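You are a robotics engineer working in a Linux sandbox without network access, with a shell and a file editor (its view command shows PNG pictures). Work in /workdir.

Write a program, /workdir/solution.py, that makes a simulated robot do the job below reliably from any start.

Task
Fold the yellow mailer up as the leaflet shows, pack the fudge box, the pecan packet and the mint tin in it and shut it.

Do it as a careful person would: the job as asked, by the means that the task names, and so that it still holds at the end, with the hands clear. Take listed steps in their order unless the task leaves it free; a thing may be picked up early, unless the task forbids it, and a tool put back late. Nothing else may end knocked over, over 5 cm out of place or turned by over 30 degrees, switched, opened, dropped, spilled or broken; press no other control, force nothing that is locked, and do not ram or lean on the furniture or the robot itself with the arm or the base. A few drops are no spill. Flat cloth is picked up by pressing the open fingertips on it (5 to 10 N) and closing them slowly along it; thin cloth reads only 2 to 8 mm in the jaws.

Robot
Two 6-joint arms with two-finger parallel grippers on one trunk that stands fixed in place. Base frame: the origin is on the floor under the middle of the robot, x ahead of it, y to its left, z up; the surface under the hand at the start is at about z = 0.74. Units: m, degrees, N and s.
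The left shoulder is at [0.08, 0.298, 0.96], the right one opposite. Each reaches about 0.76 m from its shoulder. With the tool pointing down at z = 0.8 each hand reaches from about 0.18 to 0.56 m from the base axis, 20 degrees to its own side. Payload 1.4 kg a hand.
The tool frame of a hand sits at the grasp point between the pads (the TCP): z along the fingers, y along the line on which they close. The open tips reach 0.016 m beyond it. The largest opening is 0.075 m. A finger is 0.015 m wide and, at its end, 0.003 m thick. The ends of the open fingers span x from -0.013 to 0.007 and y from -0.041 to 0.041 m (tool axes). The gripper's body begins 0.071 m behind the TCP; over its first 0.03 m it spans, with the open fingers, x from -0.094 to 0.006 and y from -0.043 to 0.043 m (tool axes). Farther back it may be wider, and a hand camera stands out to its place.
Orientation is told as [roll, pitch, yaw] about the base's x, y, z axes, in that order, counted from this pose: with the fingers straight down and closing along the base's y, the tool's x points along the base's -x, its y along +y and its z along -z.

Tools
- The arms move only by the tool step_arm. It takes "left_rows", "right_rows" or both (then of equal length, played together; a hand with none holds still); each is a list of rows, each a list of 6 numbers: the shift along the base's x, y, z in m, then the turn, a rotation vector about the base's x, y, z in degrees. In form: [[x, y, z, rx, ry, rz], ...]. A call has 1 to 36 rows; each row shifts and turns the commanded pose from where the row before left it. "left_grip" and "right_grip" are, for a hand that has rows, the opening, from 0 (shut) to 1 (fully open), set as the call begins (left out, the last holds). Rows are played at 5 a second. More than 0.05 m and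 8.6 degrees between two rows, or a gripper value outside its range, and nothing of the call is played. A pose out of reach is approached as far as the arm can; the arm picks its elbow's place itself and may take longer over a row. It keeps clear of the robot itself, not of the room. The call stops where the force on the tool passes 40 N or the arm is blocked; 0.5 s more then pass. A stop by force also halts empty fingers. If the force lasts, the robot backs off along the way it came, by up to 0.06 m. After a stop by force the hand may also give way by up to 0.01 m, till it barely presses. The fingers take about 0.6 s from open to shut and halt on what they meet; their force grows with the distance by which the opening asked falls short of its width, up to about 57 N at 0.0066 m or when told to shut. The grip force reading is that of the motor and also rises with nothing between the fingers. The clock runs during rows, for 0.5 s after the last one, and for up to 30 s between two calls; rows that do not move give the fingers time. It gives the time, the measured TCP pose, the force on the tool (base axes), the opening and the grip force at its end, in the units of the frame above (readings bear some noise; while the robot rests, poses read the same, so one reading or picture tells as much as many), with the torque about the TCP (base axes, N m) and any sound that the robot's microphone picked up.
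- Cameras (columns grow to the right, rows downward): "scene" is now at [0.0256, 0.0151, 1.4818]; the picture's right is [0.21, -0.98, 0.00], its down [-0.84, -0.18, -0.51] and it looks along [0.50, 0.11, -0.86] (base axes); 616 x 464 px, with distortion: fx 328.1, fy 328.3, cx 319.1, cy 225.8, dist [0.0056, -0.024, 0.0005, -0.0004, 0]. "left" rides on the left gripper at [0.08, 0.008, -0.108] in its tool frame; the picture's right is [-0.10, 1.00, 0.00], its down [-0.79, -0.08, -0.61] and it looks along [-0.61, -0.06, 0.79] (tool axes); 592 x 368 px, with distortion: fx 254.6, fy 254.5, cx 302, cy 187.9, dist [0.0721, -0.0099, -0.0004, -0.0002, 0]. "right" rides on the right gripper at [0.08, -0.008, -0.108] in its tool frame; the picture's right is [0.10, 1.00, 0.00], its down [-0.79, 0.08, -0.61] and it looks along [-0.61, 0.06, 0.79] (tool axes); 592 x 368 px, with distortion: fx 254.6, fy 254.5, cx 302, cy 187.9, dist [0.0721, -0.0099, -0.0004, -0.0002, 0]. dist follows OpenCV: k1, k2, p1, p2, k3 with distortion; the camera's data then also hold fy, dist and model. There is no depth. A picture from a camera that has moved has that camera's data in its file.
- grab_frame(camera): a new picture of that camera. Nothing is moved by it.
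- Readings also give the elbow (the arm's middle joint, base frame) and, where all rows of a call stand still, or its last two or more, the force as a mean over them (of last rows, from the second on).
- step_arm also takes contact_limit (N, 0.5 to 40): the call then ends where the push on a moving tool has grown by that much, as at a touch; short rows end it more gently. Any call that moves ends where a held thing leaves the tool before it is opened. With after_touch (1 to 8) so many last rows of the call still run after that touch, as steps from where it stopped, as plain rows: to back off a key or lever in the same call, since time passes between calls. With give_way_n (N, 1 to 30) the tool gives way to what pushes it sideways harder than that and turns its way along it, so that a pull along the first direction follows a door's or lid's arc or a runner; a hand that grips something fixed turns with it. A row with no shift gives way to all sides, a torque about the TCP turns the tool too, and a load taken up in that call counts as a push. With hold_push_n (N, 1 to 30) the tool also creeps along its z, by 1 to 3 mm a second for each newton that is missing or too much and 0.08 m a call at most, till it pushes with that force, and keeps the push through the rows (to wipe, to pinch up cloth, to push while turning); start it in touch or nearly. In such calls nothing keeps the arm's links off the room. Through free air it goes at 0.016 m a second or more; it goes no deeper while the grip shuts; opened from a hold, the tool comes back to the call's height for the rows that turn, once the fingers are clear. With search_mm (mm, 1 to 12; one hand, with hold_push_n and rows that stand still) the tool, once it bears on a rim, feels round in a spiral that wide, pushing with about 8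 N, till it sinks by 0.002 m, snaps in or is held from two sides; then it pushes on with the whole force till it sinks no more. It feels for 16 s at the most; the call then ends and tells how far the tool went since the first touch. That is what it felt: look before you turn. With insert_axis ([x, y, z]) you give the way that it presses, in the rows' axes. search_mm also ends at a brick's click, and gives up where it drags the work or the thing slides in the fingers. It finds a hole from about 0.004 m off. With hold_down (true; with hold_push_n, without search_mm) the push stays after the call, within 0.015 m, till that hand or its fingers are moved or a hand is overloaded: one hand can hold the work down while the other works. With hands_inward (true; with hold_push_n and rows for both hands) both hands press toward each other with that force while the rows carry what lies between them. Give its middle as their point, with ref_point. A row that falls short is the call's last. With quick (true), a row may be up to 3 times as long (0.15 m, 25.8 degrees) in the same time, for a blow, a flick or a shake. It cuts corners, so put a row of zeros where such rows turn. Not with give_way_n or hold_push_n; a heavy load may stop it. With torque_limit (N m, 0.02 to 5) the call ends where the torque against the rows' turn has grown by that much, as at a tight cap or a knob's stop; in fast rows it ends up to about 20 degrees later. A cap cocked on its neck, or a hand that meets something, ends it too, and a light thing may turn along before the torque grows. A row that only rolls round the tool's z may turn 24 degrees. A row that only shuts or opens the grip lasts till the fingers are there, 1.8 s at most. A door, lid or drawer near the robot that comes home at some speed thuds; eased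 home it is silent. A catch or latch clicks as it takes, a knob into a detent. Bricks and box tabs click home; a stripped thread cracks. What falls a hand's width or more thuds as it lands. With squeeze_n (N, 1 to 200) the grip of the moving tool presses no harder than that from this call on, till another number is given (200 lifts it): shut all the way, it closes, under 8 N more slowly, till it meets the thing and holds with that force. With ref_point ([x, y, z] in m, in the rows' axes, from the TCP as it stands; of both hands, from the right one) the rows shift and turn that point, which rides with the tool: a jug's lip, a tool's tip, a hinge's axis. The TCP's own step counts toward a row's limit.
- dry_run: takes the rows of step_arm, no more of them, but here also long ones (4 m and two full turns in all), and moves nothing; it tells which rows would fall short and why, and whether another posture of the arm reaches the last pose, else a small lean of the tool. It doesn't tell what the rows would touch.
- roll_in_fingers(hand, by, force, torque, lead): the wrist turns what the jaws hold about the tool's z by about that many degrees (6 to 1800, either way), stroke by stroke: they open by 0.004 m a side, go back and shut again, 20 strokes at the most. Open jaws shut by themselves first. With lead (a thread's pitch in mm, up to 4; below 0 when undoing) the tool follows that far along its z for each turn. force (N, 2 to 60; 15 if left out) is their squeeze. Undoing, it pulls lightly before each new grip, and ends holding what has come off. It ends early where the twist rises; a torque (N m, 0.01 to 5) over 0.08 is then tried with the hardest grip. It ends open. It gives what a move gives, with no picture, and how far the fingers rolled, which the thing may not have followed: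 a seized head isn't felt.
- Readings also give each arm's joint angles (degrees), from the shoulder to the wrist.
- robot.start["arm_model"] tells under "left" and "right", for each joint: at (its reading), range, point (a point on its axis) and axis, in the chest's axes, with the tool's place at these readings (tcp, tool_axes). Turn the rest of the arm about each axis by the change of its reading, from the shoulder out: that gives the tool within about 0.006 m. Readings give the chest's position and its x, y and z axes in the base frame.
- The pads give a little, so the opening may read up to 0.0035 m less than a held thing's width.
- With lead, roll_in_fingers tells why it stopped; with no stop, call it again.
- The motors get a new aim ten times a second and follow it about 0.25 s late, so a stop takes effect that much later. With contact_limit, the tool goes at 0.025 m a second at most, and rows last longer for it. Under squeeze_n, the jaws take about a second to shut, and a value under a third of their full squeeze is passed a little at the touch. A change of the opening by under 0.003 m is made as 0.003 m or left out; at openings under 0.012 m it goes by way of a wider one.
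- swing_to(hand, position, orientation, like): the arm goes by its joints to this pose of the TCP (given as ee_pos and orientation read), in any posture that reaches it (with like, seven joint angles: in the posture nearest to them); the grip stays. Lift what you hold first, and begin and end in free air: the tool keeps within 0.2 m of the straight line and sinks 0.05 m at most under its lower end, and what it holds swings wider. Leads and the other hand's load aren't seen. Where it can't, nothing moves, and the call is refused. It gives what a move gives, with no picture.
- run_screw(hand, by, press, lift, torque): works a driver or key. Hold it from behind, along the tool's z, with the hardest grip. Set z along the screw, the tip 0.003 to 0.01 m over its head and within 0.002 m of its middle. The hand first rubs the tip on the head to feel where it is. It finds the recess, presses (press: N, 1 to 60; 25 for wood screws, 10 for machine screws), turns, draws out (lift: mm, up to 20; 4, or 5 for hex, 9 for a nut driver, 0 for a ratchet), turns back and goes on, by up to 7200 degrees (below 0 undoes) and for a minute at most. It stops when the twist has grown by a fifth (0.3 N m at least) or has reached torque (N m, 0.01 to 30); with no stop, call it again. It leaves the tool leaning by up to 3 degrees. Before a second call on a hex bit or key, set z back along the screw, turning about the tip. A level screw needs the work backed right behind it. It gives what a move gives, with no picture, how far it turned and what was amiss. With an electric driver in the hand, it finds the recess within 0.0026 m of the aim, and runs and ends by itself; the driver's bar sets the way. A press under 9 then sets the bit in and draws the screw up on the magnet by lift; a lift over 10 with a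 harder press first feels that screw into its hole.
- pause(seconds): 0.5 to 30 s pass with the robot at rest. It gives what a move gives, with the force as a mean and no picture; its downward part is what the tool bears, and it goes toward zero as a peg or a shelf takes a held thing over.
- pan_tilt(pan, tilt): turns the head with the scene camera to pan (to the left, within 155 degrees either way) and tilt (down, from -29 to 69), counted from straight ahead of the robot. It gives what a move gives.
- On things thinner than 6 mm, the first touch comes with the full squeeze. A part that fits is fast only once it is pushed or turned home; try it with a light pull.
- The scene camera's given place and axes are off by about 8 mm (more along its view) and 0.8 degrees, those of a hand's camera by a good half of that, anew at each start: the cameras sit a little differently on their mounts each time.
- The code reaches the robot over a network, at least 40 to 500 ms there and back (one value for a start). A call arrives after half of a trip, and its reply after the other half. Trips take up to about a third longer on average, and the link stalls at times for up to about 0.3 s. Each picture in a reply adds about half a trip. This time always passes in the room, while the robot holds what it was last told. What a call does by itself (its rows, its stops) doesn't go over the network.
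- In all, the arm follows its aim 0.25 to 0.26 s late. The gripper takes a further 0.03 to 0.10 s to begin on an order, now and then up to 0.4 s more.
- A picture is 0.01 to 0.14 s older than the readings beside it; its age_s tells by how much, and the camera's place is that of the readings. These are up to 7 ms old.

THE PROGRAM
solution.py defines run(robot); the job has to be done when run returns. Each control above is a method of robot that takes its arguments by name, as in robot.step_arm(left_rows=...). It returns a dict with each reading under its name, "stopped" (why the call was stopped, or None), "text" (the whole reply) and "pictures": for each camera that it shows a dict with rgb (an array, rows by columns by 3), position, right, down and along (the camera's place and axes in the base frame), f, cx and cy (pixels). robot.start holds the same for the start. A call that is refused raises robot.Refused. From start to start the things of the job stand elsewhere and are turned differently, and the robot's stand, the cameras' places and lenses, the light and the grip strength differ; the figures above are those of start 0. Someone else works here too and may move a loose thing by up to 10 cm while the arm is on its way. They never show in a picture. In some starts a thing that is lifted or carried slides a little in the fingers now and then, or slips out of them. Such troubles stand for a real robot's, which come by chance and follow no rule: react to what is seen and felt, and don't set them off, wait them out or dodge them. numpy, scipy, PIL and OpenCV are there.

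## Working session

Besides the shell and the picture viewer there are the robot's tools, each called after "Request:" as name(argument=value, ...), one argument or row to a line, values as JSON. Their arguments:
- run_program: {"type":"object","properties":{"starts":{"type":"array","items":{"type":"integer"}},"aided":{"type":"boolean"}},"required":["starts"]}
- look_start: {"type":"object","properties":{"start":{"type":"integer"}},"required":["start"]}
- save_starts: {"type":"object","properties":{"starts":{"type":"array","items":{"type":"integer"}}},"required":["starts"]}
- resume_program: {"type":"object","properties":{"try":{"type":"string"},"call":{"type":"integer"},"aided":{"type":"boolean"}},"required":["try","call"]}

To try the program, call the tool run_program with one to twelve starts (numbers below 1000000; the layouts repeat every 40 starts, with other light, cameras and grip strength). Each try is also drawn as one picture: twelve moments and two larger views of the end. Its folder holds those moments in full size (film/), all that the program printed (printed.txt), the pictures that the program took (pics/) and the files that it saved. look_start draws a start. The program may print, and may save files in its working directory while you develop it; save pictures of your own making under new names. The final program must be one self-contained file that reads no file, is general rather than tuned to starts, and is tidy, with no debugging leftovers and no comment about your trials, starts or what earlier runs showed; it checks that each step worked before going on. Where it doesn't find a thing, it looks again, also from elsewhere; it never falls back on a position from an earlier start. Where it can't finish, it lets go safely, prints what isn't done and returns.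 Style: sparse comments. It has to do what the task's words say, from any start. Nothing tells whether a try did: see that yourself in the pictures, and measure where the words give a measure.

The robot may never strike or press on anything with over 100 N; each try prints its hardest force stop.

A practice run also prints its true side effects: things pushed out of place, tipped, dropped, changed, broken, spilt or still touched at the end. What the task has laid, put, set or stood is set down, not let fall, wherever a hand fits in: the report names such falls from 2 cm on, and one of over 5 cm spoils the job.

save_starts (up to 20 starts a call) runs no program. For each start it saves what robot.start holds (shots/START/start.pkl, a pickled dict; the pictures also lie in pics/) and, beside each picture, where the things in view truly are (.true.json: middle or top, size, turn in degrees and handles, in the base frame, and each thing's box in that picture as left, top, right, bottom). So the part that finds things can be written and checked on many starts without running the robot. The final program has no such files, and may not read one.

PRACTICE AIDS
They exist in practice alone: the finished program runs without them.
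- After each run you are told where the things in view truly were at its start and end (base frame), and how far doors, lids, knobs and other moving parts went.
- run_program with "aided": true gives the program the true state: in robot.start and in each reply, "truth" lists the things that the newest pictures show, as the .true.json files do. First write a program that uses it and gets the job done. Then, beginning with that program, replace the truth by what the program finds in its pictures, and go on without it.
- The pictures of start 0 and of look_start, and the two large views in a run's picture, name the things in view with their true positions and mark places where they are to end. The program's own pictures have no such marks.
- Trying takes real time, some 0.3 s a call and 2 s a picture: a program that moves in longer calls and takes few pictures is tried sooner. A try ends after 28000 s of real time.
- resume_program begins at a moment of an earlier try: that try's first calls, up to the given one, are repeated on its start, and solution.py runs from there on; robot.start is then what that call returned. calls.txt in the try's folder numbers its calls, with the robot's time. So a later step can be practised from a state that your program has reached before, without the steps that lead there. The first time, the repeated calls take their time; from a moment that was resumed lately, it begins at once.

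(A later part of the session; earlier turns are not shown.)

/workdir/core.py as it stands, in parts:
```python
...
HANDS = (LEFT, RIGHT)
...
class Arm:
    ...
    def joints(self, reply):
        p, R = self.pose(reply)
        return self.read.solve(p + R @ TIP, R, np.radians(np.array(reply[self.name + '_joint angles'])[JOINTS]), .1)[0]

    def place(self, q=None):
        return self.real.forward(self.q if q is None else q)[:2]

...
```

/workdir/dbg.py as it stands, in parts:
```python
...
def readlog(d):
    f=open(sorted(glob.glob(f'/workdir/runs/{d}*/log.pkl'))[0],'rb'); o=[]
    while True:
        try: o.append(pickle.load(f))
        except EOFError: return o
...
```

```bash
cd /workdir; cat steps.py; cat see.py; cat sight.py
```

```text
from sight import *

END = {'back': 1, 'front': -1}
FACING = {'back': 0, 'front': 180}
SIDE_WAY = (160, 66, 50), (134, 80, 60), (108, 87, 72), (90, 92, 85)
WALL_WAY = (35, 0, 55), (32, 15, 52), (28, 30, 48), (22, 45, 36), (16, 60, 22), (11, 75, 10), (7, 90, 0), (2, 115, -3), (-3, 147, -10)


def laid(x, y, yaw):
    """The mailer's frame for a place on the table; at yaw 0 its lid points away from the robot."""
    return np.array([x, y, TABLE]), turn(Z, yaw - 90)


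def within(frame, pose):
    return frame[0] + frame[1] @ pose[0], frame[1] @ pose[1]


def between(stages, steps):
    stages = np.array(stages, float)
    for a, b in zip(stages, stages[1:]):
        n = int(np.abs((b - a) / steps).max()) + 1
        yield from (a + (b - a) * k / n for k in range(1, n + 1))


class Flap:
    """A panel as something to take hold of: a point of its crease, the ways out from it and along it, and its length."""

    def __init__(self, panel, side, crease, out, along, length):
        self.panel, self.side, self.length = panel, side, MM * length
        self.crease, self.out, self.along = MM * np.r_[crease, 0], out, along
        self.parent = PANELS[panel][0]

    def grip(self, bent, up=0, lean=28, camera=1):
        """The pinch on it in the mailer's frame, with itself and its parent folded by these angles."""
        R, t = fold({self.parent: up, self.panel: bent})[self.panel]
        tip = self.crease + (self.length - .019) * self.out + MM * (2 + lean / 6) * self.along
        return MM * t + R @ tip, hand_axes(R @ (self.out * cos(lean) + self.along * sin(lean)), -camera * R @ self.along)


EARS = {(side, wall): Flap(f'{side} {wall} ear', side, (90 * s, 82 * end), s * X, end * Y, 48.3) for side, s in SIGN.items() for wall, end in END.items()}
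FRONTS = [Flap('front', side, (38 * s, -54), -Y, s * X, 65) for side, s in SIGN.items()]
HOLDS = {side: Flap('front', side, (56 * s, -54), -Y, s * X, 65) for side, s in SIGN.items()}
LINERS = {side: Flap(side + ' liner', side, (165.1 * s, -27), s * X, Y, 62.9) for side, s in SIGN.items()}


def span_pose(hinge, inward, camera, lean, roll, width, push=0):
    """Open jaws across a flat panel: one fingertip stays just behind its crease and bears the push."""
    T = turn(np.cross(Z, inward), roll)
    lever = T @ inward * (width / 2 + .0015)
    tip = hinge + .0015 * inward + (.0007 + .006 * sin(abs(lean))) * Z - lever
    return tip, T @ hand_axes(Z * cos(lean) + camera * sin(lean), camera), np.r_[-push * Z, np.cross(lever, -push * Z)]


class Job(Sight):
    def point(self, side, x, y, z):
        """A point of the mailer's frame in mm, with x toward that side."""
        return self.t + MM * self.vector(side, x, y, z)

    def vector(self, side, x, y, z):
        return self.R @ [SIGN[side] * x, y, z]

    def axes(self, side, elevation, azimuth, camera=(0, -1, 0)):
        return hand_axes(self.vector(side, *slope(elevation, azimuth)), self.vector(side, *camera))

    def placed(self, pose):
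        return within((self.t, self.R), pose)

    def lay(self, near=0):
        return np.array([*self.t[:2], near + wrap(self.yaw() + 90 - near)])

    def width(self, hand):
        return self.reply[hand + '_grip_width']

    def hover(self, hand, tip, R, width, shift):
        self.play({hand: self.swing(hand, tip, R, shift)}, **{hand + '_grip': width / .075})

    def lift(self, hand, *shifts):
        self.arm[hand].q = self.arm[hand].joints(self.reply)
        self.move(hand, (None, None, 0 * Z), *[(self.tip(hand) + shift,) for shift in shifts])

    def release(self, hand, width=.03, back=.05):
        self.move(hand, (None, None, 0 * Z), hold=1)
        self.move(hand, (None,), grip=width / .075, hold=3)
        tip, R = self.arm[hand].place()
        self.move(hand, (tip - back * R[:, 2],))

    def span(self, hand, place, length, top=36):
        """Catches a flat panel's edge with one finger and rolls it up, so that it stays raised a little."""
        wide = min(.075, length + .016)
        behind, level = (wide - length) / 2, -np.degrees(.0035 / wide)
        place = place[0] + behind * place[1], *place[1:]
        tip, R, _ = span_pose(*place, level, wide)
        self.hover(hand, tip, R, wide, .08 * Z)
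        self.move(hand, (tip + .011 * Z, R), step=.02, hold=1)
        self.move(hand, span_pose(*place, level, wide, 1), span_pose(*place, level, wide, 12), step=.004, hold=1)
        held = 0
        for _ in range(5):
            self.move(hand, span_pose(*place, level, length + behind, 12), step=.002, hold=6, grip=(length - .012) / .075, squeeze_n=8)
            width = self.width(hand)
            self.say('caught', hand)
            self.move(hand, *[span_pose(*place, a, width, 12) for a in np.linspace(0, top, 6)], step=.01)
            self.say('rolled', hand)
            held += self.reply[hand + '_gripper_force'] > 2
            self.move(hand, span_pose(*place, top, wide, 12), grip=wide / .075, step=.01, hold=2)
            if held == 2:
                break
            self.move(hand, span_pose(*place, level, wide, 12), step=.01, hold=1)
        self.lift(hand, .012 * Z, .06 * Z - .03 * place[1])
        self.say('spanned', hand)

    def span_place(self, flap, camera, lean):
        return self.t + self.R @ flap.crease, -self.R @ flap.out, camera * self.R @ flap.along, lean

    def plan_span(self, flap):
        """The best margin, hand and place for spanning that panel."""
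        plans = []
        for hand in HANDS:
            for camera in (-1, 1):
                for lean in (0, 8, -8, 16):
                    place = self.span_place(flap, camera, lean)
                    poses = [span_pose(*place, roll, flap.length - .012) for roll in (-3, 18, 36)]
                    poses.append((poses[-1][0] + .05 * Z, poses[-1][1]))
                    plans.append((min(self.arm[hand].margin(poses), 25) - abs(lean) / 4, hand, place))
        return max(plans, key=lambda plan: plan[0])

    def first_bend(self, flap):
        """The angle at which a panel is pinched: the hand has to clear the table."""
        return max(self.angles[flap.panel], 22 if self.angles.get(flap.parent, 0) > 25 else 55)

    def take(self, hand, flap, lean=28, camera=1):
        """Raises a panel if need be, brings one finger under it and pinches it."""
        up = self.angles.get(flap.parent, 0)
        if up < 25 and self.angles[flap.panel] < 12:
            _, spanner, place = self.plan_span(flap)
            self.away(OTHER[spanner])
            self.span(spanner, place, flap.length)
            if spanner != hand:
                self.away(spanner)
            self.locate()
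        raised = self.angles[flap.panel]
        tip, R = self.placed(flap.grip(self.first_bend(flap), up, lean, camera))
        if up > 25 or raised > 36:
            return self.pinch(hand, tip, R, .045)
        out = self.R @ flap.out
        edge = self.t + self.R @ flap.crease + flap.length * (out * cos(raised) + Z * sin(raised))
        middle = edge - .019 * (out * cos(55) + Z * sin(55)) + .0225 * (Z * cos(55) - out * sin(55))
        start = tip + out * ((middle - tip) @ out) + Z * (max(middle[2], TABLE + .015) - tip[2])
        way = out + Z * max(0, raised - 20) / 23
        self.hover(hand, start, R, .045, .03 * way + .04 * Z)
        self.move(hand, (start + .03 * way, R), (start,), step=.008, hold=1)
        self.say('scooped', hand)
        self.move(hand, (tip,), grip=0, squeeze_n=200, step=.003, hold=4)
        self.say('pinched', hand)
        return self.width(hand) > .001

    def pinch(self, hand, tip, R, width=.04):
        self.hover(hand, tip, R, width, .02 * Z - .04 * R[:, 2])
        self.move(hand, (tip - .04 * R[:, 2], R), (tip,), step=.01, hold=1)
        self.move(hand, (None,), grip=0, squeeze_n=200, hold=4)
        self.say('pinched', hand)
        return self.width(hand) > .001

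    def carry(self, hand, grip, stages, push=0):
        """Leads the pinched mailer through stages: x, y, yaw and the angles that the grip takes."""
        steps = [.02, .02, 6, 6, 6][:len(stages[0])]
        self.move(hand, *[(*within(laid(*s[:3]), grip(*s[3:])), -push * Z) for s in between(stages, steps)], hold=1)
        self.t, self.R = laid(*stages[-1][:3])

    def outline(self):
        frames = fold(self.angles)
        return MM * np.concatenate([frames[name][1] + panel[3] @ frames[name][0].T for name, panel in PANELS.items()])

    def lane(self, yaw, x, outline):
        """The place nearest to x at which the mailer, so turned, is clear of the robot and the leaflet."""
        reach = outline @ laid(0, 0, yaw)[1][0]
        return min(max(x, .12 - reach.min()), self.leaflet - .015 - reach.max())

    def plan_carry(self, hand, grip, goal):
        """How much of the way to the goal would be left and its cost, and the stages that this hand can lead it through."""
        here, outline, arm, plans = self.lay(), self.outline(), self.arm[hand], []
        try:
            first = arm.posture(*self.placed(grip))
        except OutOfReach:
            return (np.inf, 0), []
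        for swing in (goal[2] - here[2]) % 360 - np.array([0, 360]):
            for x, y in ((.38, 0), (.34, 0), (.36, .05), (.36, -.05)):
                yaws = np.linspace(here[2], here[2] + swing, int(abs(swing) / 15) + 2)
                stages = [here, *[(self.lane(yaw, x, outline), y, yaw) for yaw in yaws], (*goal[:2], yaws[-1])]
                q, least, done = first, 20, [here]
                for stage in between(stages, (.04, .04, 15)):
                    q, error = arm.real.solve(*within(laid(*stage), grip), q)
                    room = arm.room(q) if error < 5e-4 else 0
                    if room < 7:
                        break
                    least = min(least, room)
                    done.append(stage)
                left = abs(wrap(done[-1][2] - goal[2])) + 400 * np.linalg.norm(done[-1][:2] - goal[:2])
                plans.append(((round(left / 5), abs(swing) / 20 + 40 * abs(y) - least), done))
        return min(plans, key=lambda plan: plan[0])

    def wall_start(self, hand, wall):
        yaw = FACING[wall] - SIGN[hand] * WALL_WAY[0][0]
        return np.array([self.lane(yaw, .42 if wall == 'front' else .39, self.outline()), .06 * SIGN[hand], yaw])

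    def ears(self, wall):
        """The ear by which each hand may raise this wall; its other ear has to stay flat."""
        sides = [side for side in HANDS if self.angles[f'{OTHER[side]} {wall} ear'] < 8]
        return {side if wall == 'back' else OTHER[side]: EARS[side, wall] for side in sides}

    def flap_room(self, hand, flap, lean=28, camera=1, bends=()):
        up = self.angles.get(flap.parent, 0)
        poses = [self.placed(flap.grip(bent, up, lean, camera)) for bent in (self.first_bend(flap), *bends)]
        room = self.arm[hand].margin([(poses[0][0] - .04 * poses[0][1][:, 2] + .02 * Z, poses[0][1]), *poses])
        if room < 3 or up > 25 or self.angles[flap.panel] > 12:
            return room
        on_table = (self.t + self.R @ (flap.crease + (flap.length + .012) * flap.out))[0] > self.leaflet - .43
        return min(room, self.plan_span(flap)[0] + 2) if on_table else -1

    def wall_way(self, hand, wall):
        start, goal, s, now = self.lay(FACING[wall]), self.wall_start(hand, wall), SIGN[hand], self.angles[wall]
        way = [(np.interp(up, [30, 90], [goal[0], .42]), s * np.interp(up, [0, 90], [.06, .04]), FACING[wall] - s * yaw, up, bent) for yaw, up, bent in WALL_WAY]
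        return [(*start, now, self.first_bend(self.ears(wall)[hand])), *[stage for stage in way if stage[3] > now - 5]]

    def ready_hand(self, wall):
        """The hand that can raise this wall from where the mailer lies."""
        for hand, ear in self.ears(wall).items():
            way = self.wall_way(hand, wall)
            poses = [within(laid(*s[:3]), ear.grip(s[4], s[3])) for s in between(way, (.04, .04, 15, 15, 15))]
            if abs(way[0][2] - way[1][2]) < 40 and self.flap_room(hand, ear) > 6 and self.arm[hand].margin(poses) > 4:
                return hand

    def lead(self, wall):
        """Takes the mailer by a flap toward a place from which this wall is raised."""
        plans = []
        flaps = [*FRONTS, *self.ears('back').values(), *self.ears('front').values()] if self.angles['front'] < 25 else FRONTS
        for flap in flaps:
            goals = [self.wall_start(hand, wall) for hand, ear in self.ears(wall).items() if flap.parent != wall or flap is ear]
            cost = 6 * (flap.panel == 'front') + 8 * (self.angles[flap.panel] < 12)
            for hand in HANDS:
                for lean in (0, -18, 18):
                    for camera in (1, -1):
                        if self.flap_room(hand, flap, lean, camera, (70, 85)) > 5:
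                            for goal in goals:
                                (left, effort), stages = self.plan_carry(hand, flap.grip(85, 0, lean, camera), goal)
                                plans.append(((left, effort + cost), stages, hand, flap, lean, camera))
        if not plans:
            raise Trouble('no flap of the mailer is within reach')
        score, stages, hand, flap, lean, camera = min(plans, key=lambda plan: plan[0])
        self.note('lead', score, np.round(stages[-1], 2), hand, flap.panel, lean, camera)
        self.take(hand, flap, lean, camera)
        self.carry(hand, lambda bent: flap.grip(bent, 0, lean, camera), [(*stages[0], self.first_bend(flap)), *[(*stage, 85) for stage in stages]])
        self.angles[flap.panel] = max(self.angles[flap.panel], 42)
        self.let_go(hand)

    def let_go(self, hand):
        self.say('let go', hand)
        self.release(hand, .04)
        self.away(hand)
        self.locate()

    def raise_wall(self, wall):
        """By one of its ears, bends a wall well over and brings it back; the hand keeps hold."""
        for _ in range(5):
            hand = self.ready_hand(wall)
            if hand:
                break
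            self.lead(wall)
        else:
            raise Trouble('the mailer could not be turned')
        ear, s = self.ears(wall)[hand], SIGN[hand]
        self.take(hand, ear)
        stages = self.wall_way(hand, wall)
        grip = lambda up, bent: ear.grip(bent, up)
        self.carry(hand, grip, stages, 2)
        self.say('top', hand)
        self.carry(hand, grip, [*stages[:-4:-1], (.40, -.06 * s, 180 - 15 * s, 82, 0) if wall == 'front' else (.40, 0, 0, 75, 0)], 0)
        self.angles.update({wall: 80 if wall == 'front' else 75, ear.panel: 5})
        self.say('back', hand)
        return hand

    def sweep(self, hand, wall):
        """Pushes an ear in with the fingertips, as far as its crease goes."""
        s, end, up = SIGN[hand], END[wall], self.angles[wall]

        def pose(bent, gap=0):
            R, t = fold({wall: up, f'{hand} {wall} ear': bent})[f'{hand} {wall} ear']
            tip = MM * (t + R @ [s * 124, end * 70, -4 - gap])
            return self.t + self.R @ tip, self.axes(hand, 55, end * np.interp(bent, [0, 140], [10, -20]), (-1, -.6, .8))
< truncated lines 289-406 >
...90, -54)])),
        'back': ('base', (0, 54), X, mirrored([(90, 54), (90, 119)])),
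        'lid': ('back', (0, 119), X, mirrored([(82, 119), (82, 223.7)])),
        'flap': ('lid', (0, 223.7), X, mirrored([(77, 223.7), (77, 264), (74.6, 273), (68, 279.4), (59, 281.8)]))}
    ear = [(90, 57), (136, 57), (138.3, 60), (138.3, 104), (116, 117), (90, 117.5)]
    wing = [(82, 121), (95, 124), (110, 134), (125, 150), (137.7, 168), (137.7, 199), (82, 216.5)]
    for side, s in SIGN.items():
        for name, parent, outline in (
                ('front ear', 'front', [(x, -y) for x, y in ear]), ('back ear', 'back', ear), ('wing', 'lid', wing),
                ('wall', 'base', [(93.4, -55.4), (158.3, -55.4), (158.3, 55.4), (93.4, 55.4)]),
                ('rim', side + ' wall', [(158.3, -50.8), (165.1, -50.8), (165.1, 50.8), (158.3, 50.8)]),
                ('liner', side + ' rim', [(165.1, -50.8), (228, -49.5), (228, 49.5), (165.1, 50.8)])):
            panels[f'{side} {name}'] = parent, (s * outline[0][0], 0), -s * Y, [(s * x, y) for x, y in outline]
    for name, (parent, point, axis, outline) in panels.items():
        order = 1 if cv2.contourArea(np.float32(outline), True) > 0 else -1
        panels[name] = parent, np.r_[point, 0.], axis, np.c_[outline[::order], np.zeros(len(outline))]
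    return panels


PANELS = make_panels()


def fold(angles):
    """Each panel's axes and origin in the mailer's frame."""
    frames = {'base': (np.eye(3), HALF * Z)}
    for name, (parent, point, axis, _) in PANELS.items():
        if parent:
            (R, t), bend = frames[parent], turn(axis, angles.get(name, 0))
            frames[name] = R @ bend, t + R @ (point - bend @ point)
    return frames


def border(outline, step=4):
    """Points along an outline, with the outward directions."""
    points, normals = [], []
    for a, b in zip(outline, np.roll(outline, -1, 0)):
        n = max(1, int(np.linalg.norm(b - a) / step))
        points += [a + (b - a) * (k + .5) / n for k in range(n)]
        normals += [np.cross(unit(b - a), Z)] * n
    return np.array(points), np.array(normals)


BORDERS = {name: border(panel[3]) for name, panel in PANELS.items()}


def least_squares(residuals, x, rounds=3):
    for _ in range(rounds):
        r = residuals(x)
        J = np.array([residuals(x + 1e-5 * e) - r for e in np.eye(len(x))]).T / 1e-5
        w = (1 + r ** 2 / 4) ** -.5
        x = x - np.linalg.lstsq(J * w[:, None], r * w, rcond=None)[0]
    return x


class View:
    """A picture with its camera."""

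    def __init__(self, picture):
        self.rgb = picture['rgb']
        self.p = np.array(picture['position'], float)
        self.R = Rotation.from_matrix(np.array([picture[k] for k in ('right', 'down', 'along')]).T).as_matrix()
        self.told = self.p, self.R
        self.K = np.array([[picture['f'], 0, picture['cx']], [0, picture.get('fy', picture['f']), picture['cy']], [0, 0, 1.]])
        self.dist = np.array(picture.get('dist', [0] * 5), float)
        r, g, b = np.moveaxis(self.rgb.astype(np.float32), 2, 0)
        self.yellow = np.minimum(r, 1.4 * g) - b
        self.share = self.yellow / (np.maximum(r, g) + 12)
        self.hidden = np.zeros(r.shape, np.uint8)

    def project(self, points):
        c = (points - self.p) @ self.R
        x, y = np.moveaxis(c[..., :2] / np.maximum(c[..., 2:], .001), -1, 0)
        k1, k2, p1, p2, k3 = self.dist
        r = np.minimum(x * x + y * y, 3)
        gain = 1 + r * (k1 + r * (k2 + r * k3))
        bent = np.stack([x * gain + 2 * p1 * x * y + p2 * (r + 2 * x * x), y * gain + 2 * p2 * x * y + p1 * (r + 2 * y * y)], -1)
        return np.clip(bent * np.diag(self.K)[:2] + self.K[:2, 2], -3000, 3000)

    def on_plane(self, pixels, z):
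        flat = cv2.undistortPoints(np.array(pixels, float).reshape(-1, 1, 2), self.K, self.dist).reshape(-1, 2)
        rays = np.c_[flat, np.ones(len(flat))] @ self.R.T
        return self.p + rays * (z - self.p[2]) / rays[:, 2:]

    def sample(self, image, pixels, outside=0):
        return map_coordinates(image, [pixels[..., 1], pixels[..., 0]], order=1, cval=outside, output=np.float32)

    def clear(self, pixels):
        return self.sample(self.hidden, pixels, 1) == 0

    def hide_hand(self, tip, R, width, margin=8):
        mask = np.zeros_like(self.hidden)
        parts = [[(x, y, -up) for up in (.078, .11) for x in (-.105, .006) for y in (-.055, .055)]]
        for s in (-1, 1):
            parts.append([point for up, back, thick in FINGER for point in ((.005, s * width / 2, -up), (.005, s * (width / 2 + thick), -up), (-back, s * width / 2, -up))])
        for part in parts:
            cv2.fillConvexPoly(mask, cv2.convexHull(np.int32(self.project(tip + np.array(part) @ R.T))), 1)
        self.hidden |= cv2.dilate(mask, np.ones((2 * margin + 1,) * 2))

    def apex(self, near):
        """Where a fingertip ends in front of the card, close to that pixel."""
        u, v = np.meshgrid(near[0] + np.arange(-30, 30, .25), near[1] + np.arange(-26, 26, .25))
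        yellow = self.sample(self.yellow, np.stack([u, v], -1))
        card = self.sample(self.share, np.stack([u, v], -1)) > .45
        if card.mean() < .5:
            return None
        level = cv2.blur(yellow * card, (41, 41)) / (cv2.blur(np.float32(card), (41, 41)) + 1e-6)
        labels = cv2.connectedComponents(np.uint8(yellow <= np.maximum(.55 * level, 15)))[1]
        finger = labels == np.bincount(labels[-1][labels[-1] > 0], minlength=2)[1:].argmax() + 1
        if not finger.any():
            return None
        top = v[finger].min()
        end, stem = finger & (v < top + 1.5), finger & (abs(v - top - 6) < .5)
        if top < v.min() + 2 or not stem.any() or np.ptp(u[stem]) > 14 or abs(u[stem].mean() - u[end].mean()) > 4:
            return None
        return np.array([u[end].mean(), top])


def flat_shape(yaw, cell=4, size=300):
    image = np.zeros((2 * size // cell + 1,) * 2, np.float32)
    for panel in PANELS.values():
        cv2.fillPoly(image, [np.int32((panel[3] @ turn(Z, yaw).T + size)[:, :2] / cell * 16)], 1, shift=4)
    return image


def find_blank(view, middle, reach, yaws, cell=4):
    """The place and turn at which the flat blank covers the yellow best, and the share of it that is seen yellow."""
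    span = MM * cell * np.arange(-((reach + 300) // cell), (reach + 300) // cell + 1)
    x, y = np.meshgrid(middle[0] + span, middle[1] + span)
    pixels = view.project(np.stack([x, y, np.full(x.shape, TABLE + .0027)], -1))
    evidence = np.float32(np.where(view.sample(view.share, pixels) > .42, 1, -.4) * view.clear(pixels))
    best = -np.inf,
    for yaw in yaws:
        shape = flat_shape(yaw, cell)
        _, score, _, (i, j) = cv2.minMaxLoc(cv2.matchTemplate(evidence, shape, cv2.TM_CCORR))
        best = max(best, (score / shape.sum(), x[0, i + 300 // cell], y[j + 300 // cell, 0], yaw))
    return np.array([best[1], best[2], TABLE]), best[3], best[0]


def flat_outline():
    shape = flat_shape(0, 1)
    points, normals = map(np.concatenate, zip(*BORDERS.values()))
    outside = [shape[tuple(np.int32(np.round(points + d * normals + 300))[:, 1::-1].T)] == 0 for d in (2, 4, 6)]
    free = np.all(outside, 0)
    return points[free] + 2 * HALF * Z, normals[free]


OUTLINE = flat_outline()


def match_outline(view, points, normals, reach):
    """For points of the card's outline: the nearby edge of the yellow, its direction, and which were found."""
    pixels = view.project(points)
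    along = view.project(points + MM * np.cross(Z, normals)) - pixels
    scale = np.linalg.norm(along, axis=1) + 1e-9
    across = along[:, ::-1] * [1, -1] / scale[:, None]
    across *= np.sign(((view.project(points + MM * normals) - pixels) * across).sum(1))[:, None]
    steps = np.arange(-reach - 3, reach + 3.1, .5)
    line = pixels[:, None] + across[:, None] * steps[:, None]
    yellow, share = view.sample(view.yellow, line), view.sample(view.share, line)
    rows = np.arange(len(points))[:, None]
    window = (yellow[:, 4:-8] - yellow[:, 8:-4]).argmax(1)[:, None] + np.arange(1, 12)
    slope = yellow[rows, window]
    offset = steps[window[:, 0]] + .5 * np.clip((slope - slope[:, -1:]) / (slope[:, :1] - slope[:, -1:] + .001), 0, 1).sum(1) - .25
    found = (share[rows, window][:, 0] > .45) & (share[rows, window][:, -1] < .3) & view.clear(line[rows, window]).all(1) & view.clear(pixels)
    return pixels + across * offset[:, None], across * np.sqrt(np.minimum(scale, 1))[:, None], found


def place_camera(view, t, R):
    """Moves the camera to where it sees the flat blank as pictured; tells how much of the outline fits."""
    points, normals = t + MM * OUTLINE[0] @ R.T, OUTLINE[1] @ R.T
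    p, axes, x = view.p, view.R, np.zeros(6)

    def residuals(x):
        view.p, view.R = p + .02 * x[:3], rotation(.05 * x[3:]) @ axes
        return np.r_[((view.project(points[found]) - edge[found]) * across[found]).sum(1) / max(.5, reach / 4), x]
    for reach in (20, 20, 12, 8, 4, 3):
        edge, across, found = match_outline(view, points, normals, reach)
        x = least_squares(residuals, x)
        misfit = residuals(x)[:-6]
    return int((abs(misfit) < 2.5).sum())
from see import *


def hand_axes(back, camera):
    """Tool axes from the direction fingertip to wrist and the side on which the camera is to be."""
    z = -unit(back)
    x = unit(camera - z * (z @ camera))
    return np.array([x, np.cross(z, x), z]).T


def slope(elevation, azimuth):
    return np.array([cos(elevation) * cos(azimuth), cos(elevation) * sin(azimuth), sin(elevation)])


class Sight(Body):
    """Keeps the mailer's frame (t, R), and fits the arms and cameras to pictures of the flat blank."""

    def __init__(self, robot):
        super().__init__(robot)
        self.start = {key: robot.start[key] for key in ('arm_model', 'chest axes', 'chest position')}
        self.error = {h: np.zeros(18) for h in HANDS}
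        self.shots, self.layings, self.scene_error = [], [], (np.zeros(3), np.eye(3))

    def mount(self, hand, error):
        """A hand camera's place and axes, seen from the fingertips."""
        s = -SIGN[hand]
        along = unit([-.609, -.06 * s, .791])
        right = unit(np.cross([-.787, -.078 * s, -.612], along))
        return [.08, .0078 * s, -.1083] - TIP + error[12:15], rotation(error[15:]) @ np.array([right, np.cross(along, right), along]).T

    def look(self, camera):
        view = View(self.call('grab_frame', camera=camera)['pictures'][camera])
        if camera == 'scene':
            view.p, view.R = view.p + self.scene_error[0], self.scene_error[1] @ view.R
            return view
        arm = self.arm[camera]
        place, axes = self.mount(camera, np.zeros(18))
        view.q = arm.read.solve(view.p - view.R @ axes.T @ place, view.R @ axes.T, arm.joints(self.reply), .1)[0]
        view.tip, view.tool = arm.place(view.q)
        place, axes = self.mount(camera, self.error[camera])
        view.p, view.R = view.tip + view.tool @ place, view.tool @ axes
        return view

    def away(self, *hands):
        for h in hands or HANDS:
            self.arm[h].bias = np.zeros(3)
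        self.play({h: self.swing(h, np.array([.25, -SIGN[h] * .45, 1.]), turn(Y, -20) @ DOWN) for h in hands or HANDS})

    def vantage(self, hand, target, back, camera, distance):
        """A pose from which the hand's camera sees the target past the fingertips."""
        R = hand_axes(back, camera)
        tip = target - distance * R @ unit([-.082, 0, .124])
        return tip, R

    def shoot(self, hand):
        view, width = self.look(hand), self.reply[hand + '_grip_width']
        corners = [np.array([.0065, s * (width / 2 + .001), 0]) for s in ((-1, 1) if width > .01 else (0,))]
        tips = [(corner, view.apex(view.project(view.tip + view.tool @ corner))) for corner in corners]
        view.hide_hand(view.tip, view.tool, width)
        t, yaw, _ = find_blank(view, self.t, 48, self.yaw() + np.arange(-8, 9, 2))
        R = turn(Z, yaw)
        if place_camera(view, t, R) < 80:
            return False
        self.shots.append(dict(hand=hand, q=view.q, laying=len(self.layings) - 1, p=R.T @ (view.p - t), R=R.T @ view.R,
                               lens=(view.K, view.dist), tips=[tip for tip in tips if tip[1] is not None]))
        self.adjust()
        return True

    def yaw(self):
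        return np.degrees(np.arctan2(self.R[1, 0], self.R[0, 0]))

    def adjust(self):
        spread = np.r_[[.035] * 6, [.003] * 3, [.009] * 3, [.007] * 3, [.008] * 3]
        lens = View.__new__(View)

        def unpack(x):
            errors = dict(zip(HANDS, x[:36].reshape(2, 18) * spread))
            return errors, [(t + [.02 * a, .02 * b, 0], turn(Z, yaw + 3 * c)) for (t, yaw), (a, b, c) in zip(self.layings, x[36:].reshape(-1, 3))]

        def residuals(x):
            errors, layings = unpack(x)
            chains, parts = {h: Chain(self.start, h, errors[h][:12]) for h in HANDS}, [x / 1.5]
            for shot in self.shots:
                tip, tool = chains[shot['hand']].forward(shot['q'])[:2]
                t, R = layings[shot['laying']]
                (lens.p, lens.R), (lens.K, lens.dist) = self.mount(shot['hand'], errors[shot['hand']]), shot['lens']
                seen = R @ shot['R'] @ lens.R.T
                parts += [(t + R @ shot['p'] - seen @ lens.p - tip) / .002, rotvec(seen @ tool.T) / .008]
                parts += [(lens.project(corner) - pixel) / .7 for corner, pixel in shot['tips']]
            return np.concatenate(parts)
        self.error, layings = unpack(least_squares(residuals, np.zeros(36 + 3 * len(self.layings)), 5))
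        self.t, self.R = layings[-1]
        for h in HANDS:
            self.arm[h].real = Chain(self.start, h, self.error[h][:12])

    def survey(self, poses):
        """Finds the flat blank from above, then fits both arms and all cameras to it."""
        self.away()
        scene = self.look('scene')
        self.t, yaw, share = find_blank(scene, (.42, 0), 320, range(0, 360, 4))
        if share < .7:
            raise Trouble('the flat mailer is not in sight')
        self.R = turn(Z, yaw)
        self.layings.append((self.t, yaw))
        for hand in HANDS:
            s = -SIGN[hand]
            for elevation, azimuth, camera, distance in poses:
                for pull in (0, .04, .08, .12):
                    target = self.t + self.R @ [0, .02, 0] + pull * unit((self.arm[hand].real.points[0] - self.t) * [1, 1, 0])
                    try:
                        self.play({hand: self.swing(hand, *self.vantage(hand, target, slope(elevation, s * azimuth), slope(0, s * camera), distance))}, 3, **{hand + '_grip': 1})
                    except OutOfReach:
                        continue
                    self.shoot(hand)
                    break
            self.away(hand)
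        place_camera(scene, self.t, self.R)
        self.scene_error = scene.p - scene.told[0], scene.R @ scene.told[1].T
```

```bash
cd /workdir; sed -n 280,390p steps.py; sed -n 1,22p see.py; cat fake.py; cat tmp/l.py
```

```text
    def sweep(self, hand, wall):
        """Pushes an ear in with the fingertips, as far as its crease goes."""
        s, end, up = SIGN[hand], END[wall], self.angles[wall]

        def pose(bent, gap=0):
            R, t = fold({wall: up, f'{hand} {wall} ear': bent})[f'{hand} {wall} ear']
            tip = MM * (t + R @ [s * 124, end * 70, -4 - gap])
            return self.t + self.R @ tip, self.axes(hand, 55, end * np.interp(bent, [0, 140], [10, -20]), (-1, -.6, .8))
        tip, R = pose(0, 16)
        self.hover(hand, tip, R, 0, self.vector(hand, .045, 0, .07))
        self.move(hand, (tip + self.vector(hand, .045, 0, .005), R), (tip,), step=.015)
        self.say('behind', hand)
        self.move(hand, *map(pose, range(0, 91, 10)), step=.01)
        self.say('90', hand)
        self.move(hand, *map(pose, range(100, 151, 10)), step=.01, hold=1)
        self.say('swept', hand)
        self.move(hand, pose(120, 6), (self.point(hand, 125, end * 18, 30),), (self.point(hand, 160, end * 18, 90),), step=.02)
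        self.say('out', hand)

    def hold_front(self, hand, goal=(.40, 0, 0)):
        """Takes the front wall, brings the mailer to its place and holds it down with that wall upright."""
        flap = HOLDS[hand]
        self.take(hand, flap, 28, -1)
        self.carry(hand, lambda bent: flap.grip(bent, 0, 28, -1), [(*self.lay(), self.first_bend(flap)), (*self.lay(), 88), (*goal, 88)])
        self.press(hand, 6)
        self.locate()
        self.say('held', hand)

    def press(self, hand, force):
        self.move(hand, (None, None, -force * Z), hold=1)

    def side_pose(self, hand, x, z, elevation=90, lean=28):
        """A pose whose jaws close across the hand's own side of the mailer."""
        back = cos(lean) * slope(elevation, 0) - sin(lean) * Y
        return self.point(hand, x, np.interp(z, [20, 50], [-12, -22]), z), hand_axes(self.vector(hand, *back), self.vector(hand, 0, -1, 0))

    def side_way(self, hand, *stages, **options):
        self.move(hand, *[self.side_pose(hand, *stage) for stage in stages], **{'step': .012, **options})

    def stand(self, hand):
        """Stands a side up between the open jaws and pinches it together with the front ear."""
        self.hover(hand, *self.side_pose(hand, 225, 23, 42), .045, .06 * Z)
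        self.side_way(hand, (225, 23, 42), (197, 23, 42))
        self.say('under', hand)
        self.side_way(hand, (179, 41, 45), (147, 61, 52), (116, 67, 68, 30), (94, 63, 85, 38), (92, 51, 90, 38), step=.015)
        self.say('stood', hand)
        self.move(hand, (None,), grip=0, squeeze_n=200, hold=4)
        self.say('pinched', hand)

    def crease_side(self, hand):
        """Stands a side up and lets it spring back half way; from there it cannot lever the ears up."""
        self.hover(hand, *self.side_pose(hand, 240, 6, 42), 0, .06 * Z)
        self.side_way(hand, (240, 6, 42), (216, 6, 42), step=.01)
        self.side_way(hand, (199, 24, 43), (180, 46, 46), *SIDE_WAY, step=.015, hold=3)
        self.say('stood', hand)
        self.side_way(hand, SIDE_WAY[1], (185, 75, 55), (205, 140, 60), step=.02)

    def right_back(self, hand):
        """Brings the back wall upright by its ear; the other side, pressed against its other ear, keeps it so."""
        ear = EARS[hand, 'back']
        up, bent = self.angles['back'], self.angles[ear.panel]
        self.hover(hand, *self.placed(ear.grip(bent, up, 42)), .03, .085 * Z)
        self.move(hand, self.placed(ear.grip(bent, up, 42)), step=.012)
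        self.move(hand, (None,), grip=0, squeeze_n=14, hold=5)
        self.say('pinched', hand)
        self.move(hand, *[self.placed(ear.grip(88, a, 42)) for a in np.linspace(up, 90, 6)], (None, None, self.vector(hand, 0, -1.5, -2)), step=.008, hold=1)
        self.say('upright', hand)
        self.move(OTHER[hand], (None, None, self.vector(OTHER[hand], -4, 0, -11)), hold=2)
        self.release(hand, .025, .07)
        self.move(hand, self.side_pose(hand, 130, 150, 70))

    def roll(self, hand):
        """Stands a half raised side up and rolls its liner over the ears, down between the open jaws."""
        self.side_way(hand, (215, 140, 50), (215, 60, 46), grip=0, step=.03)
        self.side_way(hand, *SIDE_WAY, step=.015)
        self.say('stood', hand)
        self.side_way(hand, (88, 92), grip=.044 / .075, squeeze_n=200, hold=1)
        self.side_way(hand, (82, 78), (80, 64), (80, 50, 92), step=.008)
        self.say('down', hand)
        self.side_way(hand, (77, 32, 95), (80, 20, 96), (86, 19, 96), step=.006)
        self.say('low', hand)

    def lock(self, hand):
        """Squeezes the liner's tabs over their slots, then eases off under a push, which drags them in."""
        for squeeze in (30, 45):
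            self.move(hand, (None,), grip=0, squeeze_n=squeeze, hold=7)
            self.say('squeezed', hand)
            if self.width(hand) < .014:
                break
        self.press(hand, 11)
        self.move(hand, (None,), grip=(self.width(hand) + .002) / .075, squeeze_n=200, hold=4)
        self.say('eased', hand)
        self.move(hand, (None, None, 0 * Z), grip=.4, hold=1)
        self.side_way(hand, (88, 110), step=.03)

    def seat(self, hand):
        tip, R = self.point(hand, 88, -20, 70), self.axes(hand, 80, -90, (1, 0, 0))
        self.hover(hand, tip, R, 0, .03 * Z)
        self.move(hand, (tip,), (None, None, -16 * Z), step=.01, hold=2)
        self.say('seated', hand)
        self.lift(hand, .04 * Z)

    def hold_side(self, hand):
        self.hover(hand, *self.side_pose(hand, 90, 48), .035, .06 * Z)
        self.side_way(hand, (90, 48))
        self.move(hand, (None,), grip=0, squeeze_n=20, hold=5)
        self.press(hand, 8)
        self.say('holds', hand)
from core import *
from scipy.ndimage import map_coordinates

TABLE = .74
MM = .001
HALF = 1.35
FINGER = (0, .01, .002), (.05, .052, .02), (.075, .105, .035), (.095, .105, .04)


def mirrored(half):
    return half + [(-x, y) for x, y in half[::-1]]


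def make_panels():
    """Each panel's parent, a point and the direction of its crease, and its outline, in mm on the flat blank."""
    panels = {
        'base': (None, (0, 0), X, mirrored([(93.4, -54), (93.4, 54)])),
        'front': ('base', (0, -54), -X, mirrored([(4, -108.6), (9, -112.5), (11, -119), (90, -119), (90, -54)])),
        'back': ('base', (0, 54), X, mirrored([(90, 54), (90, 119)])),
        'lid': ('back', (0, 119), X, mirrored([(82, 119), (82, 223.7)])),
        'flap': ('lid', (0, 223.7), X, mirrored([(77, 223.7), (77, 264), (74.6, 273), (68, 279.4), (59, 281.8)]))}
    ear = [(90, 57), (136, 57), (138.3, 60), (138.3, 104), (116, 117), (90, 117.5)]
import pickle,numpy as np
from dev import *
class Fake:
    fake=True
    class Refused(Exception): pass
    def __init__(s,start=0):
        s.start=pickle.load(open(f'/workdir/shots/{start}/start.pkl','rb')); s.last=dict(s.start)
        s.K={h:Kin(s.start,h) for h in H}; s.q={h:s.K[h].q0.copy() for h in H}
        s.c={h:list(s.K[h].fk(s.q[h])) for h in H}; s.t=0
    def rep(s):
        r=dict(s.last); r['stopped']=None; r['text']=''; r['time']=s.t
        for h in H:
            p,R=s.K[h].fk(s.q[h]); r[h+'_ee_pos']=list(p); r[h+'_orientation']=list(R2ori(R))
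            a=np.zeros(7); a[J]=np.degrees(s.q[h]); r[h+'_joint angles']=list(a)
        s.last=r; return r
    def step_arm(s,**k):
        for h in H:
            if h+'_grip' in k: s.last[h+'_grip_width']=.075*k[h+'_grip']; s.last[h+'_gripper_force']=5
            for row in k.get(h+'_rows',[]):
                s.c[h]=[s.c[h][0]+row[:3],Rot.from_rotvec(row[3:],degrees=True).as_matrix()@s.c[h][1]]
                s.q[h]=s.K[h].ik(*s.c[h],s.q[h])[0]
        s.t+=.5+.2*max(len(k.get(h+'_rows',[])) for h in H)
        return s.rep()
    def grab_frame(s,camera): return dict(pictures={camera:s.start['pictures'][camera]},text='')
    def pause(s,seconds): s.t+=seconds; return s.rep()
if __name__=='__main__':
    import runpy,os,sys
    os.chdir('/workdir/tmp'); f=Fake(int(sys.argv[1]) if len(sys.argv)>1 else 0); runpy.run_path('/workdir/solution.py')['run'](f); print('ok t',f.t)
import sys; sys.path.insert(0,'/workdir')
from dbg import *
from steps import *
L=readlog(sys.argv[1]); e=L[-1]; d=e['d']; print(e['n'],len(e['args']['right_rows']) if e['args'] and 'right_rows' in e['args'] else '')
for h in HANDS:
    a=d['arm'][h]; q=a.joints(d['reply']); tip,R=a.place(q)
    print(h,np.degrees(q).round(),'tip',tip.round(3),'z',R[:,2].round(2),'x',R[:,0].round(2),'wrist',(tip-.2*R[:,2]).round(3),'elbow',d['reply'][h+'_elbow'])
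```

View /workdir/runs/075_start0/film.png

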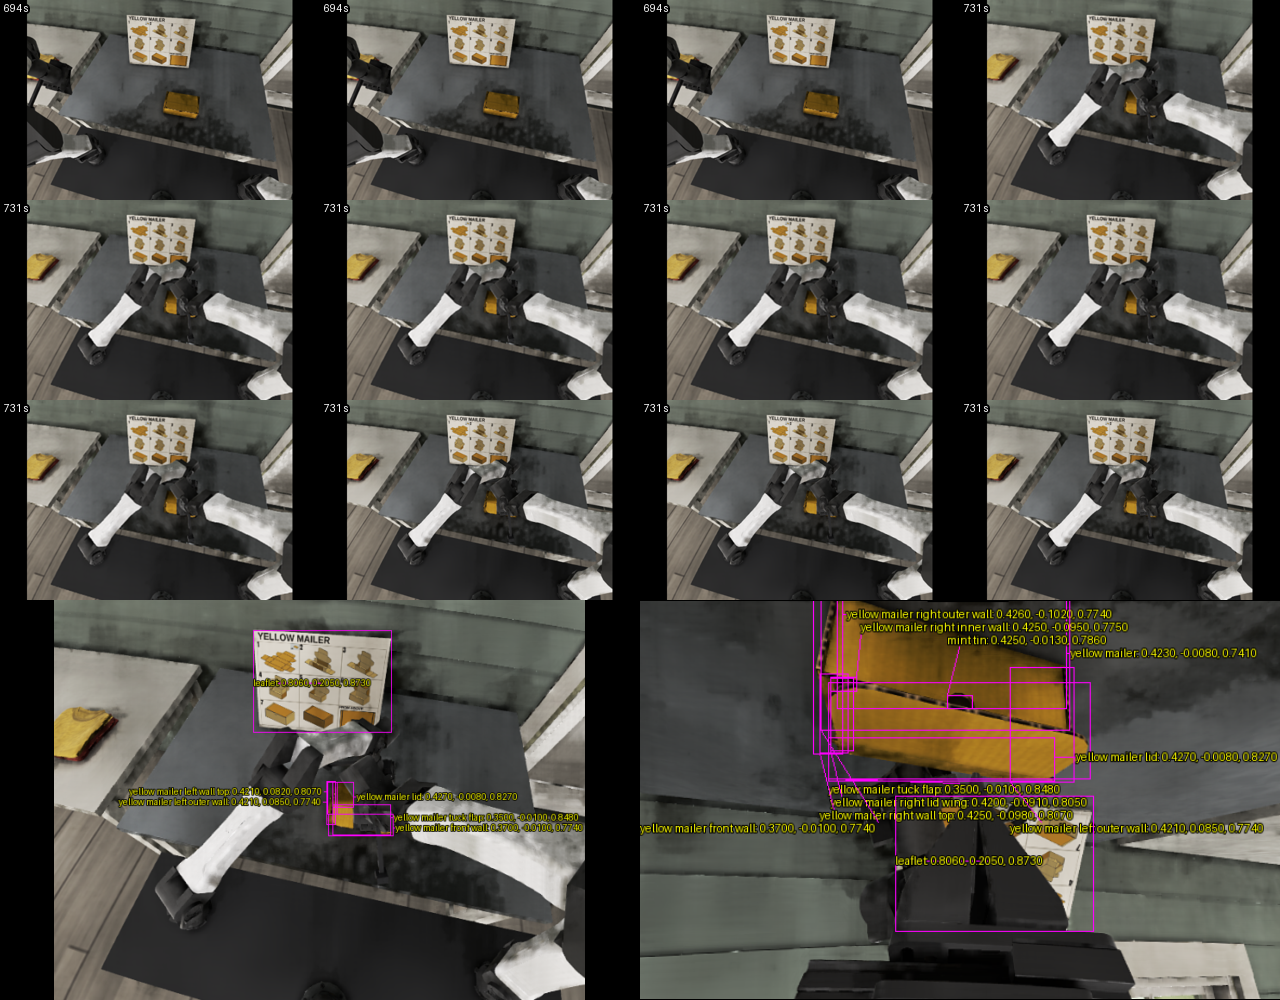

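```bash
cd /workdir; python3 tmp/l.py 075; python3 - <<'E'
from dbg import *
from steps import *
L=readlog('075'); 
for e in L: print(e['n'],e['name'])
e=L[0]; d=e['d']; print(d['t'],d['R'])
for h in HANDS:
    a=d['arm'][h]; q=a.joints(d['reply']); tip,R=a.place(q)
    print(h,np.degrees(q).round(),'tip',(d['R'].T@(tip-d['t'])).round(3),'z',(d['R'].T@R[:,2]).round(2),'x',(d['R'].T@R[:,0]).round(2))
print(np.round(L[-1]['args']['right_rows'],3))
E
cat runs/074_start0/solution.py | tail -30; cat runs/074_start0/printed.txt; cat tmp/lid2.py | head -60
```

```text
355 12
left [ 34.  70.  46.  51.  71. -54.] tip [ 0.511 -0.011  0.746] z [ 0.01 -0.39 -0.92] x [-0.05  0.92 -0.39] wrist [0.508 0.066 0.93 ] elbow [0.2819, 0.152, 1.0519]
right [ 50.  13. 111.  30. 108.  30.] tip [ 0.337 -0.006  0.887] z [ 0.53  0.16 -0.84] x [-0.81 -0.22 -0.55] wrist [ 0.232 -0.039  1.054] elbow [0.112, -0.238, 1.2171]
354 state
355 step_arm
[0.4292 0.0025 0.74  ] [[ 0.042   0.9991  0.    ]
 [-0.9991  0.042   0.    ]
 [ 0.      0.      1.    ]]
left [ 34.  70.  46.  51.  71. -54.] tip [0.017 0.081 0.006] z [ 0.39 -0.   -0.92] x [-0.92 -0.01 -0.39]
right [ 34.  18. 111.  20.  81.  39.] tip [ 0.002 -0.042  0.138] z [-0.43  0.38 -0.82] x [-0.18 -0.92 -0.34]
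[[-0.007 -0.     0.002 -5.252 -3.595  2.936]
 [-0.007  0.     0.004 -3.93  -2.529  2.166]
 [-0.007  0.     0.004 -3.931 -2.534  2.163]
 [-0.006  0.     0.004 -3.931 -2.538  2.16 ]
 [-0.006  0.     0.004 -3.931 -2.542  2.156]
 [-0.006  0.001  0.004 -3.93  -2.546  2.152]
 [-0.014 -0.002 -0.014  0.544  0.264 -1.275]
 [-0.011 -0.    -0.007 -0.028 -0.075  0.009]
 [-0.011 -0.    -0.007 -0.028 -0.079  0.01 ]
 [-0.002 -0.003 -0.026 -1.703  1.228  0.   ]
 [-0.    -0.    -0.014 -0.001 -0.002  0.   ]
 [-0.    -0.    -0.014 -0.001 -0.002  0.   ]]
        tip,R=s.arm[h].place(); tip=tip-.035*R[:,2]
        s.move(h,(tip,),(tip+s.vector(h,.06,.005,.01),),(s.point(h,200,-50,150),s.axes(h,45,-50)),step=.02)
    def probe(s,poses):
        rows={}
        for h,pose in poses.items():
            arm=s.arm[h]; p,R=arm.aim(arm.posture(*pose[:2]),np.zeros(6),np.zeros(6)); p0,R0=arm.command
            rows[h+'_rows']=[[*(p-p0),*np.degrees(Rotation.from_matrix(R@R0.T).as_rotvec())]]
        s.n+=1
        return s.robot.dry_run(**rows)['text'][:130] if not s.fake else ''
    def tuck(s):
        L0=61
        def pusher(lid,flap,f=1):
            p,n=lid_spot('flap',5,42,lid,flap); p=p-.003*n
            return (*s.placed((p,hand_axes(slope(np.interp(flap,[0,80],[50,34]),-60),np.array([.3,-1,0])))),s.R@(f*(n*np.interp(flap,[0,20,80,100,110],[1.5,3.5,5.5,5.5,4.8])+Z*np.interp(flap,[80,90,110],[0,1.2,.3]))))
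        a=s.placed((MM*np.array([22,86,3]),hand_axes(slope(66,180),-X))); b=pusher(L0,0,0); n=s.R@lid_spot('lid',0,0,L0)[1]
        print(s.arm[RIGHT].margin([pusher(l,f)[:2] for l,f in ((61,0),(86,0),(84,61),(80,77),(53,108))]))
        for l,f in ((61,0),(53,108)):
            p,R,_=pusher(l,f); print(l,f,s.probe({RIGHT:(p+.08*Y,R)}))
        s.hover(RIGHT,*b[:2],0,-.025*n); s.move(RIGHT,b,step=.01)
        for st in (((L0,0),(86,0)),((86,0),(86,41),(84,61)),((84,61),(80,77)),((80,77),(70,93)),((70,93),(60,103)),((60,103),(53,108)),((53,108),(65,108))):
            s.move(RIGHT,*[pusher(l,f) for l,f in between(st,(3,6))],hold=1); s.say('push',*HANDS)
        p,R,_=pusher(65,100); s.move(RIGHT,(p,None,0*Z),(p+s.vector(RIGHT,0,-.02,.01),)); s.say('out',RIGHT)
        p=s.point(RIGHT,5,-38,68)
        s.move(RIGHT,(s.point(RIGHT,5,-70,135),),(p+.065*Z,s.axes(RIGHT,55,-45)),step=.02); s.say('over',RIGHT)
        s.move(RIGHT,(p+.003*Z,),(None,None,-8*Z),step=.008,hold=2); s.say('shut',RIGHT)
        s.lift(RIGHT,.01*Z,.06*Z); s.say('lifted',RIGHT); s.lift(LEFT,s.vector(LEFT,.03,.01,.1))
        s.away(); s.locate(); s.call('pause',seconds=5); s.say('end')
def run(robot):
    b=B(robot); b.dinit(('073',339))
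    b.tuck()
13.256960667565675
61 0 right hand would fall short: row 1 (row 1: the arm would meet the other arm; short by 0.047 m and 2.0 degrees; no clear posture re
53 108 right hand would fall short: row 1 (row 1: the arm would meet the other arm; short by 0.022 m and 2.0 degrees; no clear posture re
[344] push l[17 81 6] e[5 5 -3] F[-1 -1 17] w0.0/42 r[11 -94 79] e[-6 4 6] F[-1 1 2] w0.0/42  | M[0.419, -0.008, 0.741] y-89 t0 F=90 B=91 lo=89.6 lt=86.6 li=92.7 ro=89.6 rt=87.3 ri=92.1 L=86 lw=89 rw=89 T=3 
[345] push l[17 81 6] e[5 5 -3] F[-2 1 19] w0.0/42 r[13 -77 46] e[-8 0 3] F[1 -4 5] w0.0/42  | M[0.423, -0.008, 0.742] y-89 t0 F=91 B=91 lo=89.6 lt=86.6 li=92.7 ro=89.6 rt=87.3 ri=92.1 L=87 lw=89 rw=89 T=46 
[346] push l[17 81 6] e[5 5 -3] F[-1 2 17] w0.0/42 r[12 -74 44] e[-7 5 7] F[2 -7 6] w0.0/43  | M[0.423, -0.008, 0.742] y-89 t0 F=91 B=91 lo=89.6 lt=86.6 li=92.7 ro=89.6 rt=87.3 ri=92.1 L=86 lw=89 rw=89 T=51 
[347] push l[17 81 6] e[5 5 -3] F[-1 0 18] w0.0/42 r[8 -61 64] e[-3 0 1] F[0 -6 0] w0.0/42  | M[0.423, -0.008, 0.742] y-89 t0 F=91 B=91 lo=89.6 lt=86.6 li=92.7 ro=89.6 rt=87.3 ri=92.1 L=87 lw=89 rw=89 T=41 
[348] push l[17 81 6] e[5 5 -3] F[-1 0 17] w0.0/42 r[5 -42 91] e[0 -11 -9] F[0 -3 0] w0.0/42  | M[0.423, -0.008, 0.741] y-89 t0 F=91 B=91 lo=89.6 lt=86.6 li=92.7 ro=89.6 rt=87.3 ri=92.1 L=80 lw=89 rw=89 T=24 
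[349] push l[17 81 6] e[5 5 -3] F[-1 1 17] w0.0/41 r[5 -40 99] e[0 -7 -6] F[-1 -3 0] w0.0/42  | M[0.423, -0.008, 0.741] y-88 t0 F=91 B=91 lo=89.6 lt=86.6 li=92.7 ro=89.6 rt=87.3 ri=92.1 L=75 lw=89 rw=89 T=24 
[350] push l[17 81 6] e[5 5 -3] F[0 0 18] w0.0/42 r[5 -43 78] e[0 -7 -6] F[1 -4 3] w0.0/42  | M[0.423, -0.008, 0.741] y-88 t0 F=91 B=91 lo=89.6 lt=86.6 li=92.8 ro=89.6 rt=87.3 ri=92.1 L=87 lw=89 rw=89 T=24 
[351] out r[3 -74 87] e[2 -2 -4] F[-1 0 0] w0.0/42  | M[0.423, -0.008, 0.741] y-89 t0 F=91 B=91 lo=89.6 lt=86.6 li=92.8 ro=89.6 rt=87.3 ri=92.1 L=78 lw=89 rw=89 T=24 
[352] over r[5 -32 135] e[0 -6 -2] F[0 -1 1] w0.0/42  | M[0.423, -0.008, 0.741] y-89 t0 F=91 B=91 lo=89.6 lt=86.6 li=92.8 ro=89.6 rt=87.3 ri=92.1 L=65 lw=89 rw=89 T=24 
[353] shut r[8 -48 70] e[-3 10 1] F[4 -3 16] w0.0/42  | M[0.423, -0.008, 0.741] y-89 t0 F=91 B=91 lo=89.6 lt=86.6 li=92.8 ro=89.6 rt=87.3 ri=92.1 L=87 lw=89 rw=89 T=23 
[354] lifted r[2 -42 138] e[6 -6 -8] F[1 0 -1] w0.0/43  | M[0.423, -0.008, 0.741] y-89 t0 F=91 B=91 lo=89.6 lt=86.6 li=92.8 ro=89.6 rt=87.3 ri=92.1 L=66 lw=89 rw=89 T=23 
[358] end  | M[0.422, -0.008, 0.741] y-88 t0 
import sys; sys.path.insert(0,'/workdir')
from dbg import *
from steps import *
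import geo
st=pickle.load(open('shots/0/start.pkl','rb'))
A={h:Arm(st,h) for h in HANDS}
def low(tip,R,w=0): return (geo.pts(tip,R,w)[:,2].min()-TABLE)*1e3
def gridp(poly):
    return np.r_[geo._grid(poly[:,:2]*1e-3)]*1e3
GP={n:gridp(p[3]) for n,p in PANELS.items()}
BOX={'front':90,'back':90}
for h in HANDS: BOX.update({h+' wall':90,h+' rim':90,h+' liner':90,h+' front ear':90,h+' back ear':90})
def clear(ang,tip,R,w=0,skip=()):
    F=fold({**BOX,**ang}); d={n:geo.sdf(MM*(GP[n]@F[n][0].T+F[n][1]),tip,R,w).min()*1e3-1.35 for n in PANELS if n not in skip}
    n=min(d,key=d.get); return f'{n[:7]}:{d[n]:.0f}'
def grip(panel,point,out,along,lean,camera,angles):
    R,t=fold(angles)[panel]
    return MM*(t+R@point),hand_axes(R@(out*cos(lean)+along*sin(lean)),-camera*R@along)
if __name__=='__main__':
  for pt in ((120,186),(122,178)):
   for lean in (45,50,55,60):
    S=[(w,0) for w in (0,30,60,97)]+[(97,l) for l in (20,30,35,40,45,50)]
    An=[{'back':89,'lid':l,'right wing':w,'left wing':w} for w,l in S]
    G=[grip('right wing',np.array([*pt,0]),X,Y,lean,1,a) for a in An]
    print(pt,lean,[clear(a,*g,.0027,('right wing',)) for a,g in zip(An[3::2],G[3::2])],[int(low(*within(laid(.4,0,0),g))) for g in G[5:]])
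    for x in (.40,.42,.44,.46):
        P=[within(laid(x,0,0),g) for g in G]
        print('   ',x,[int(A[RIGHT].margin(P[:k])) for k in range(1,len(P)+1)])
```

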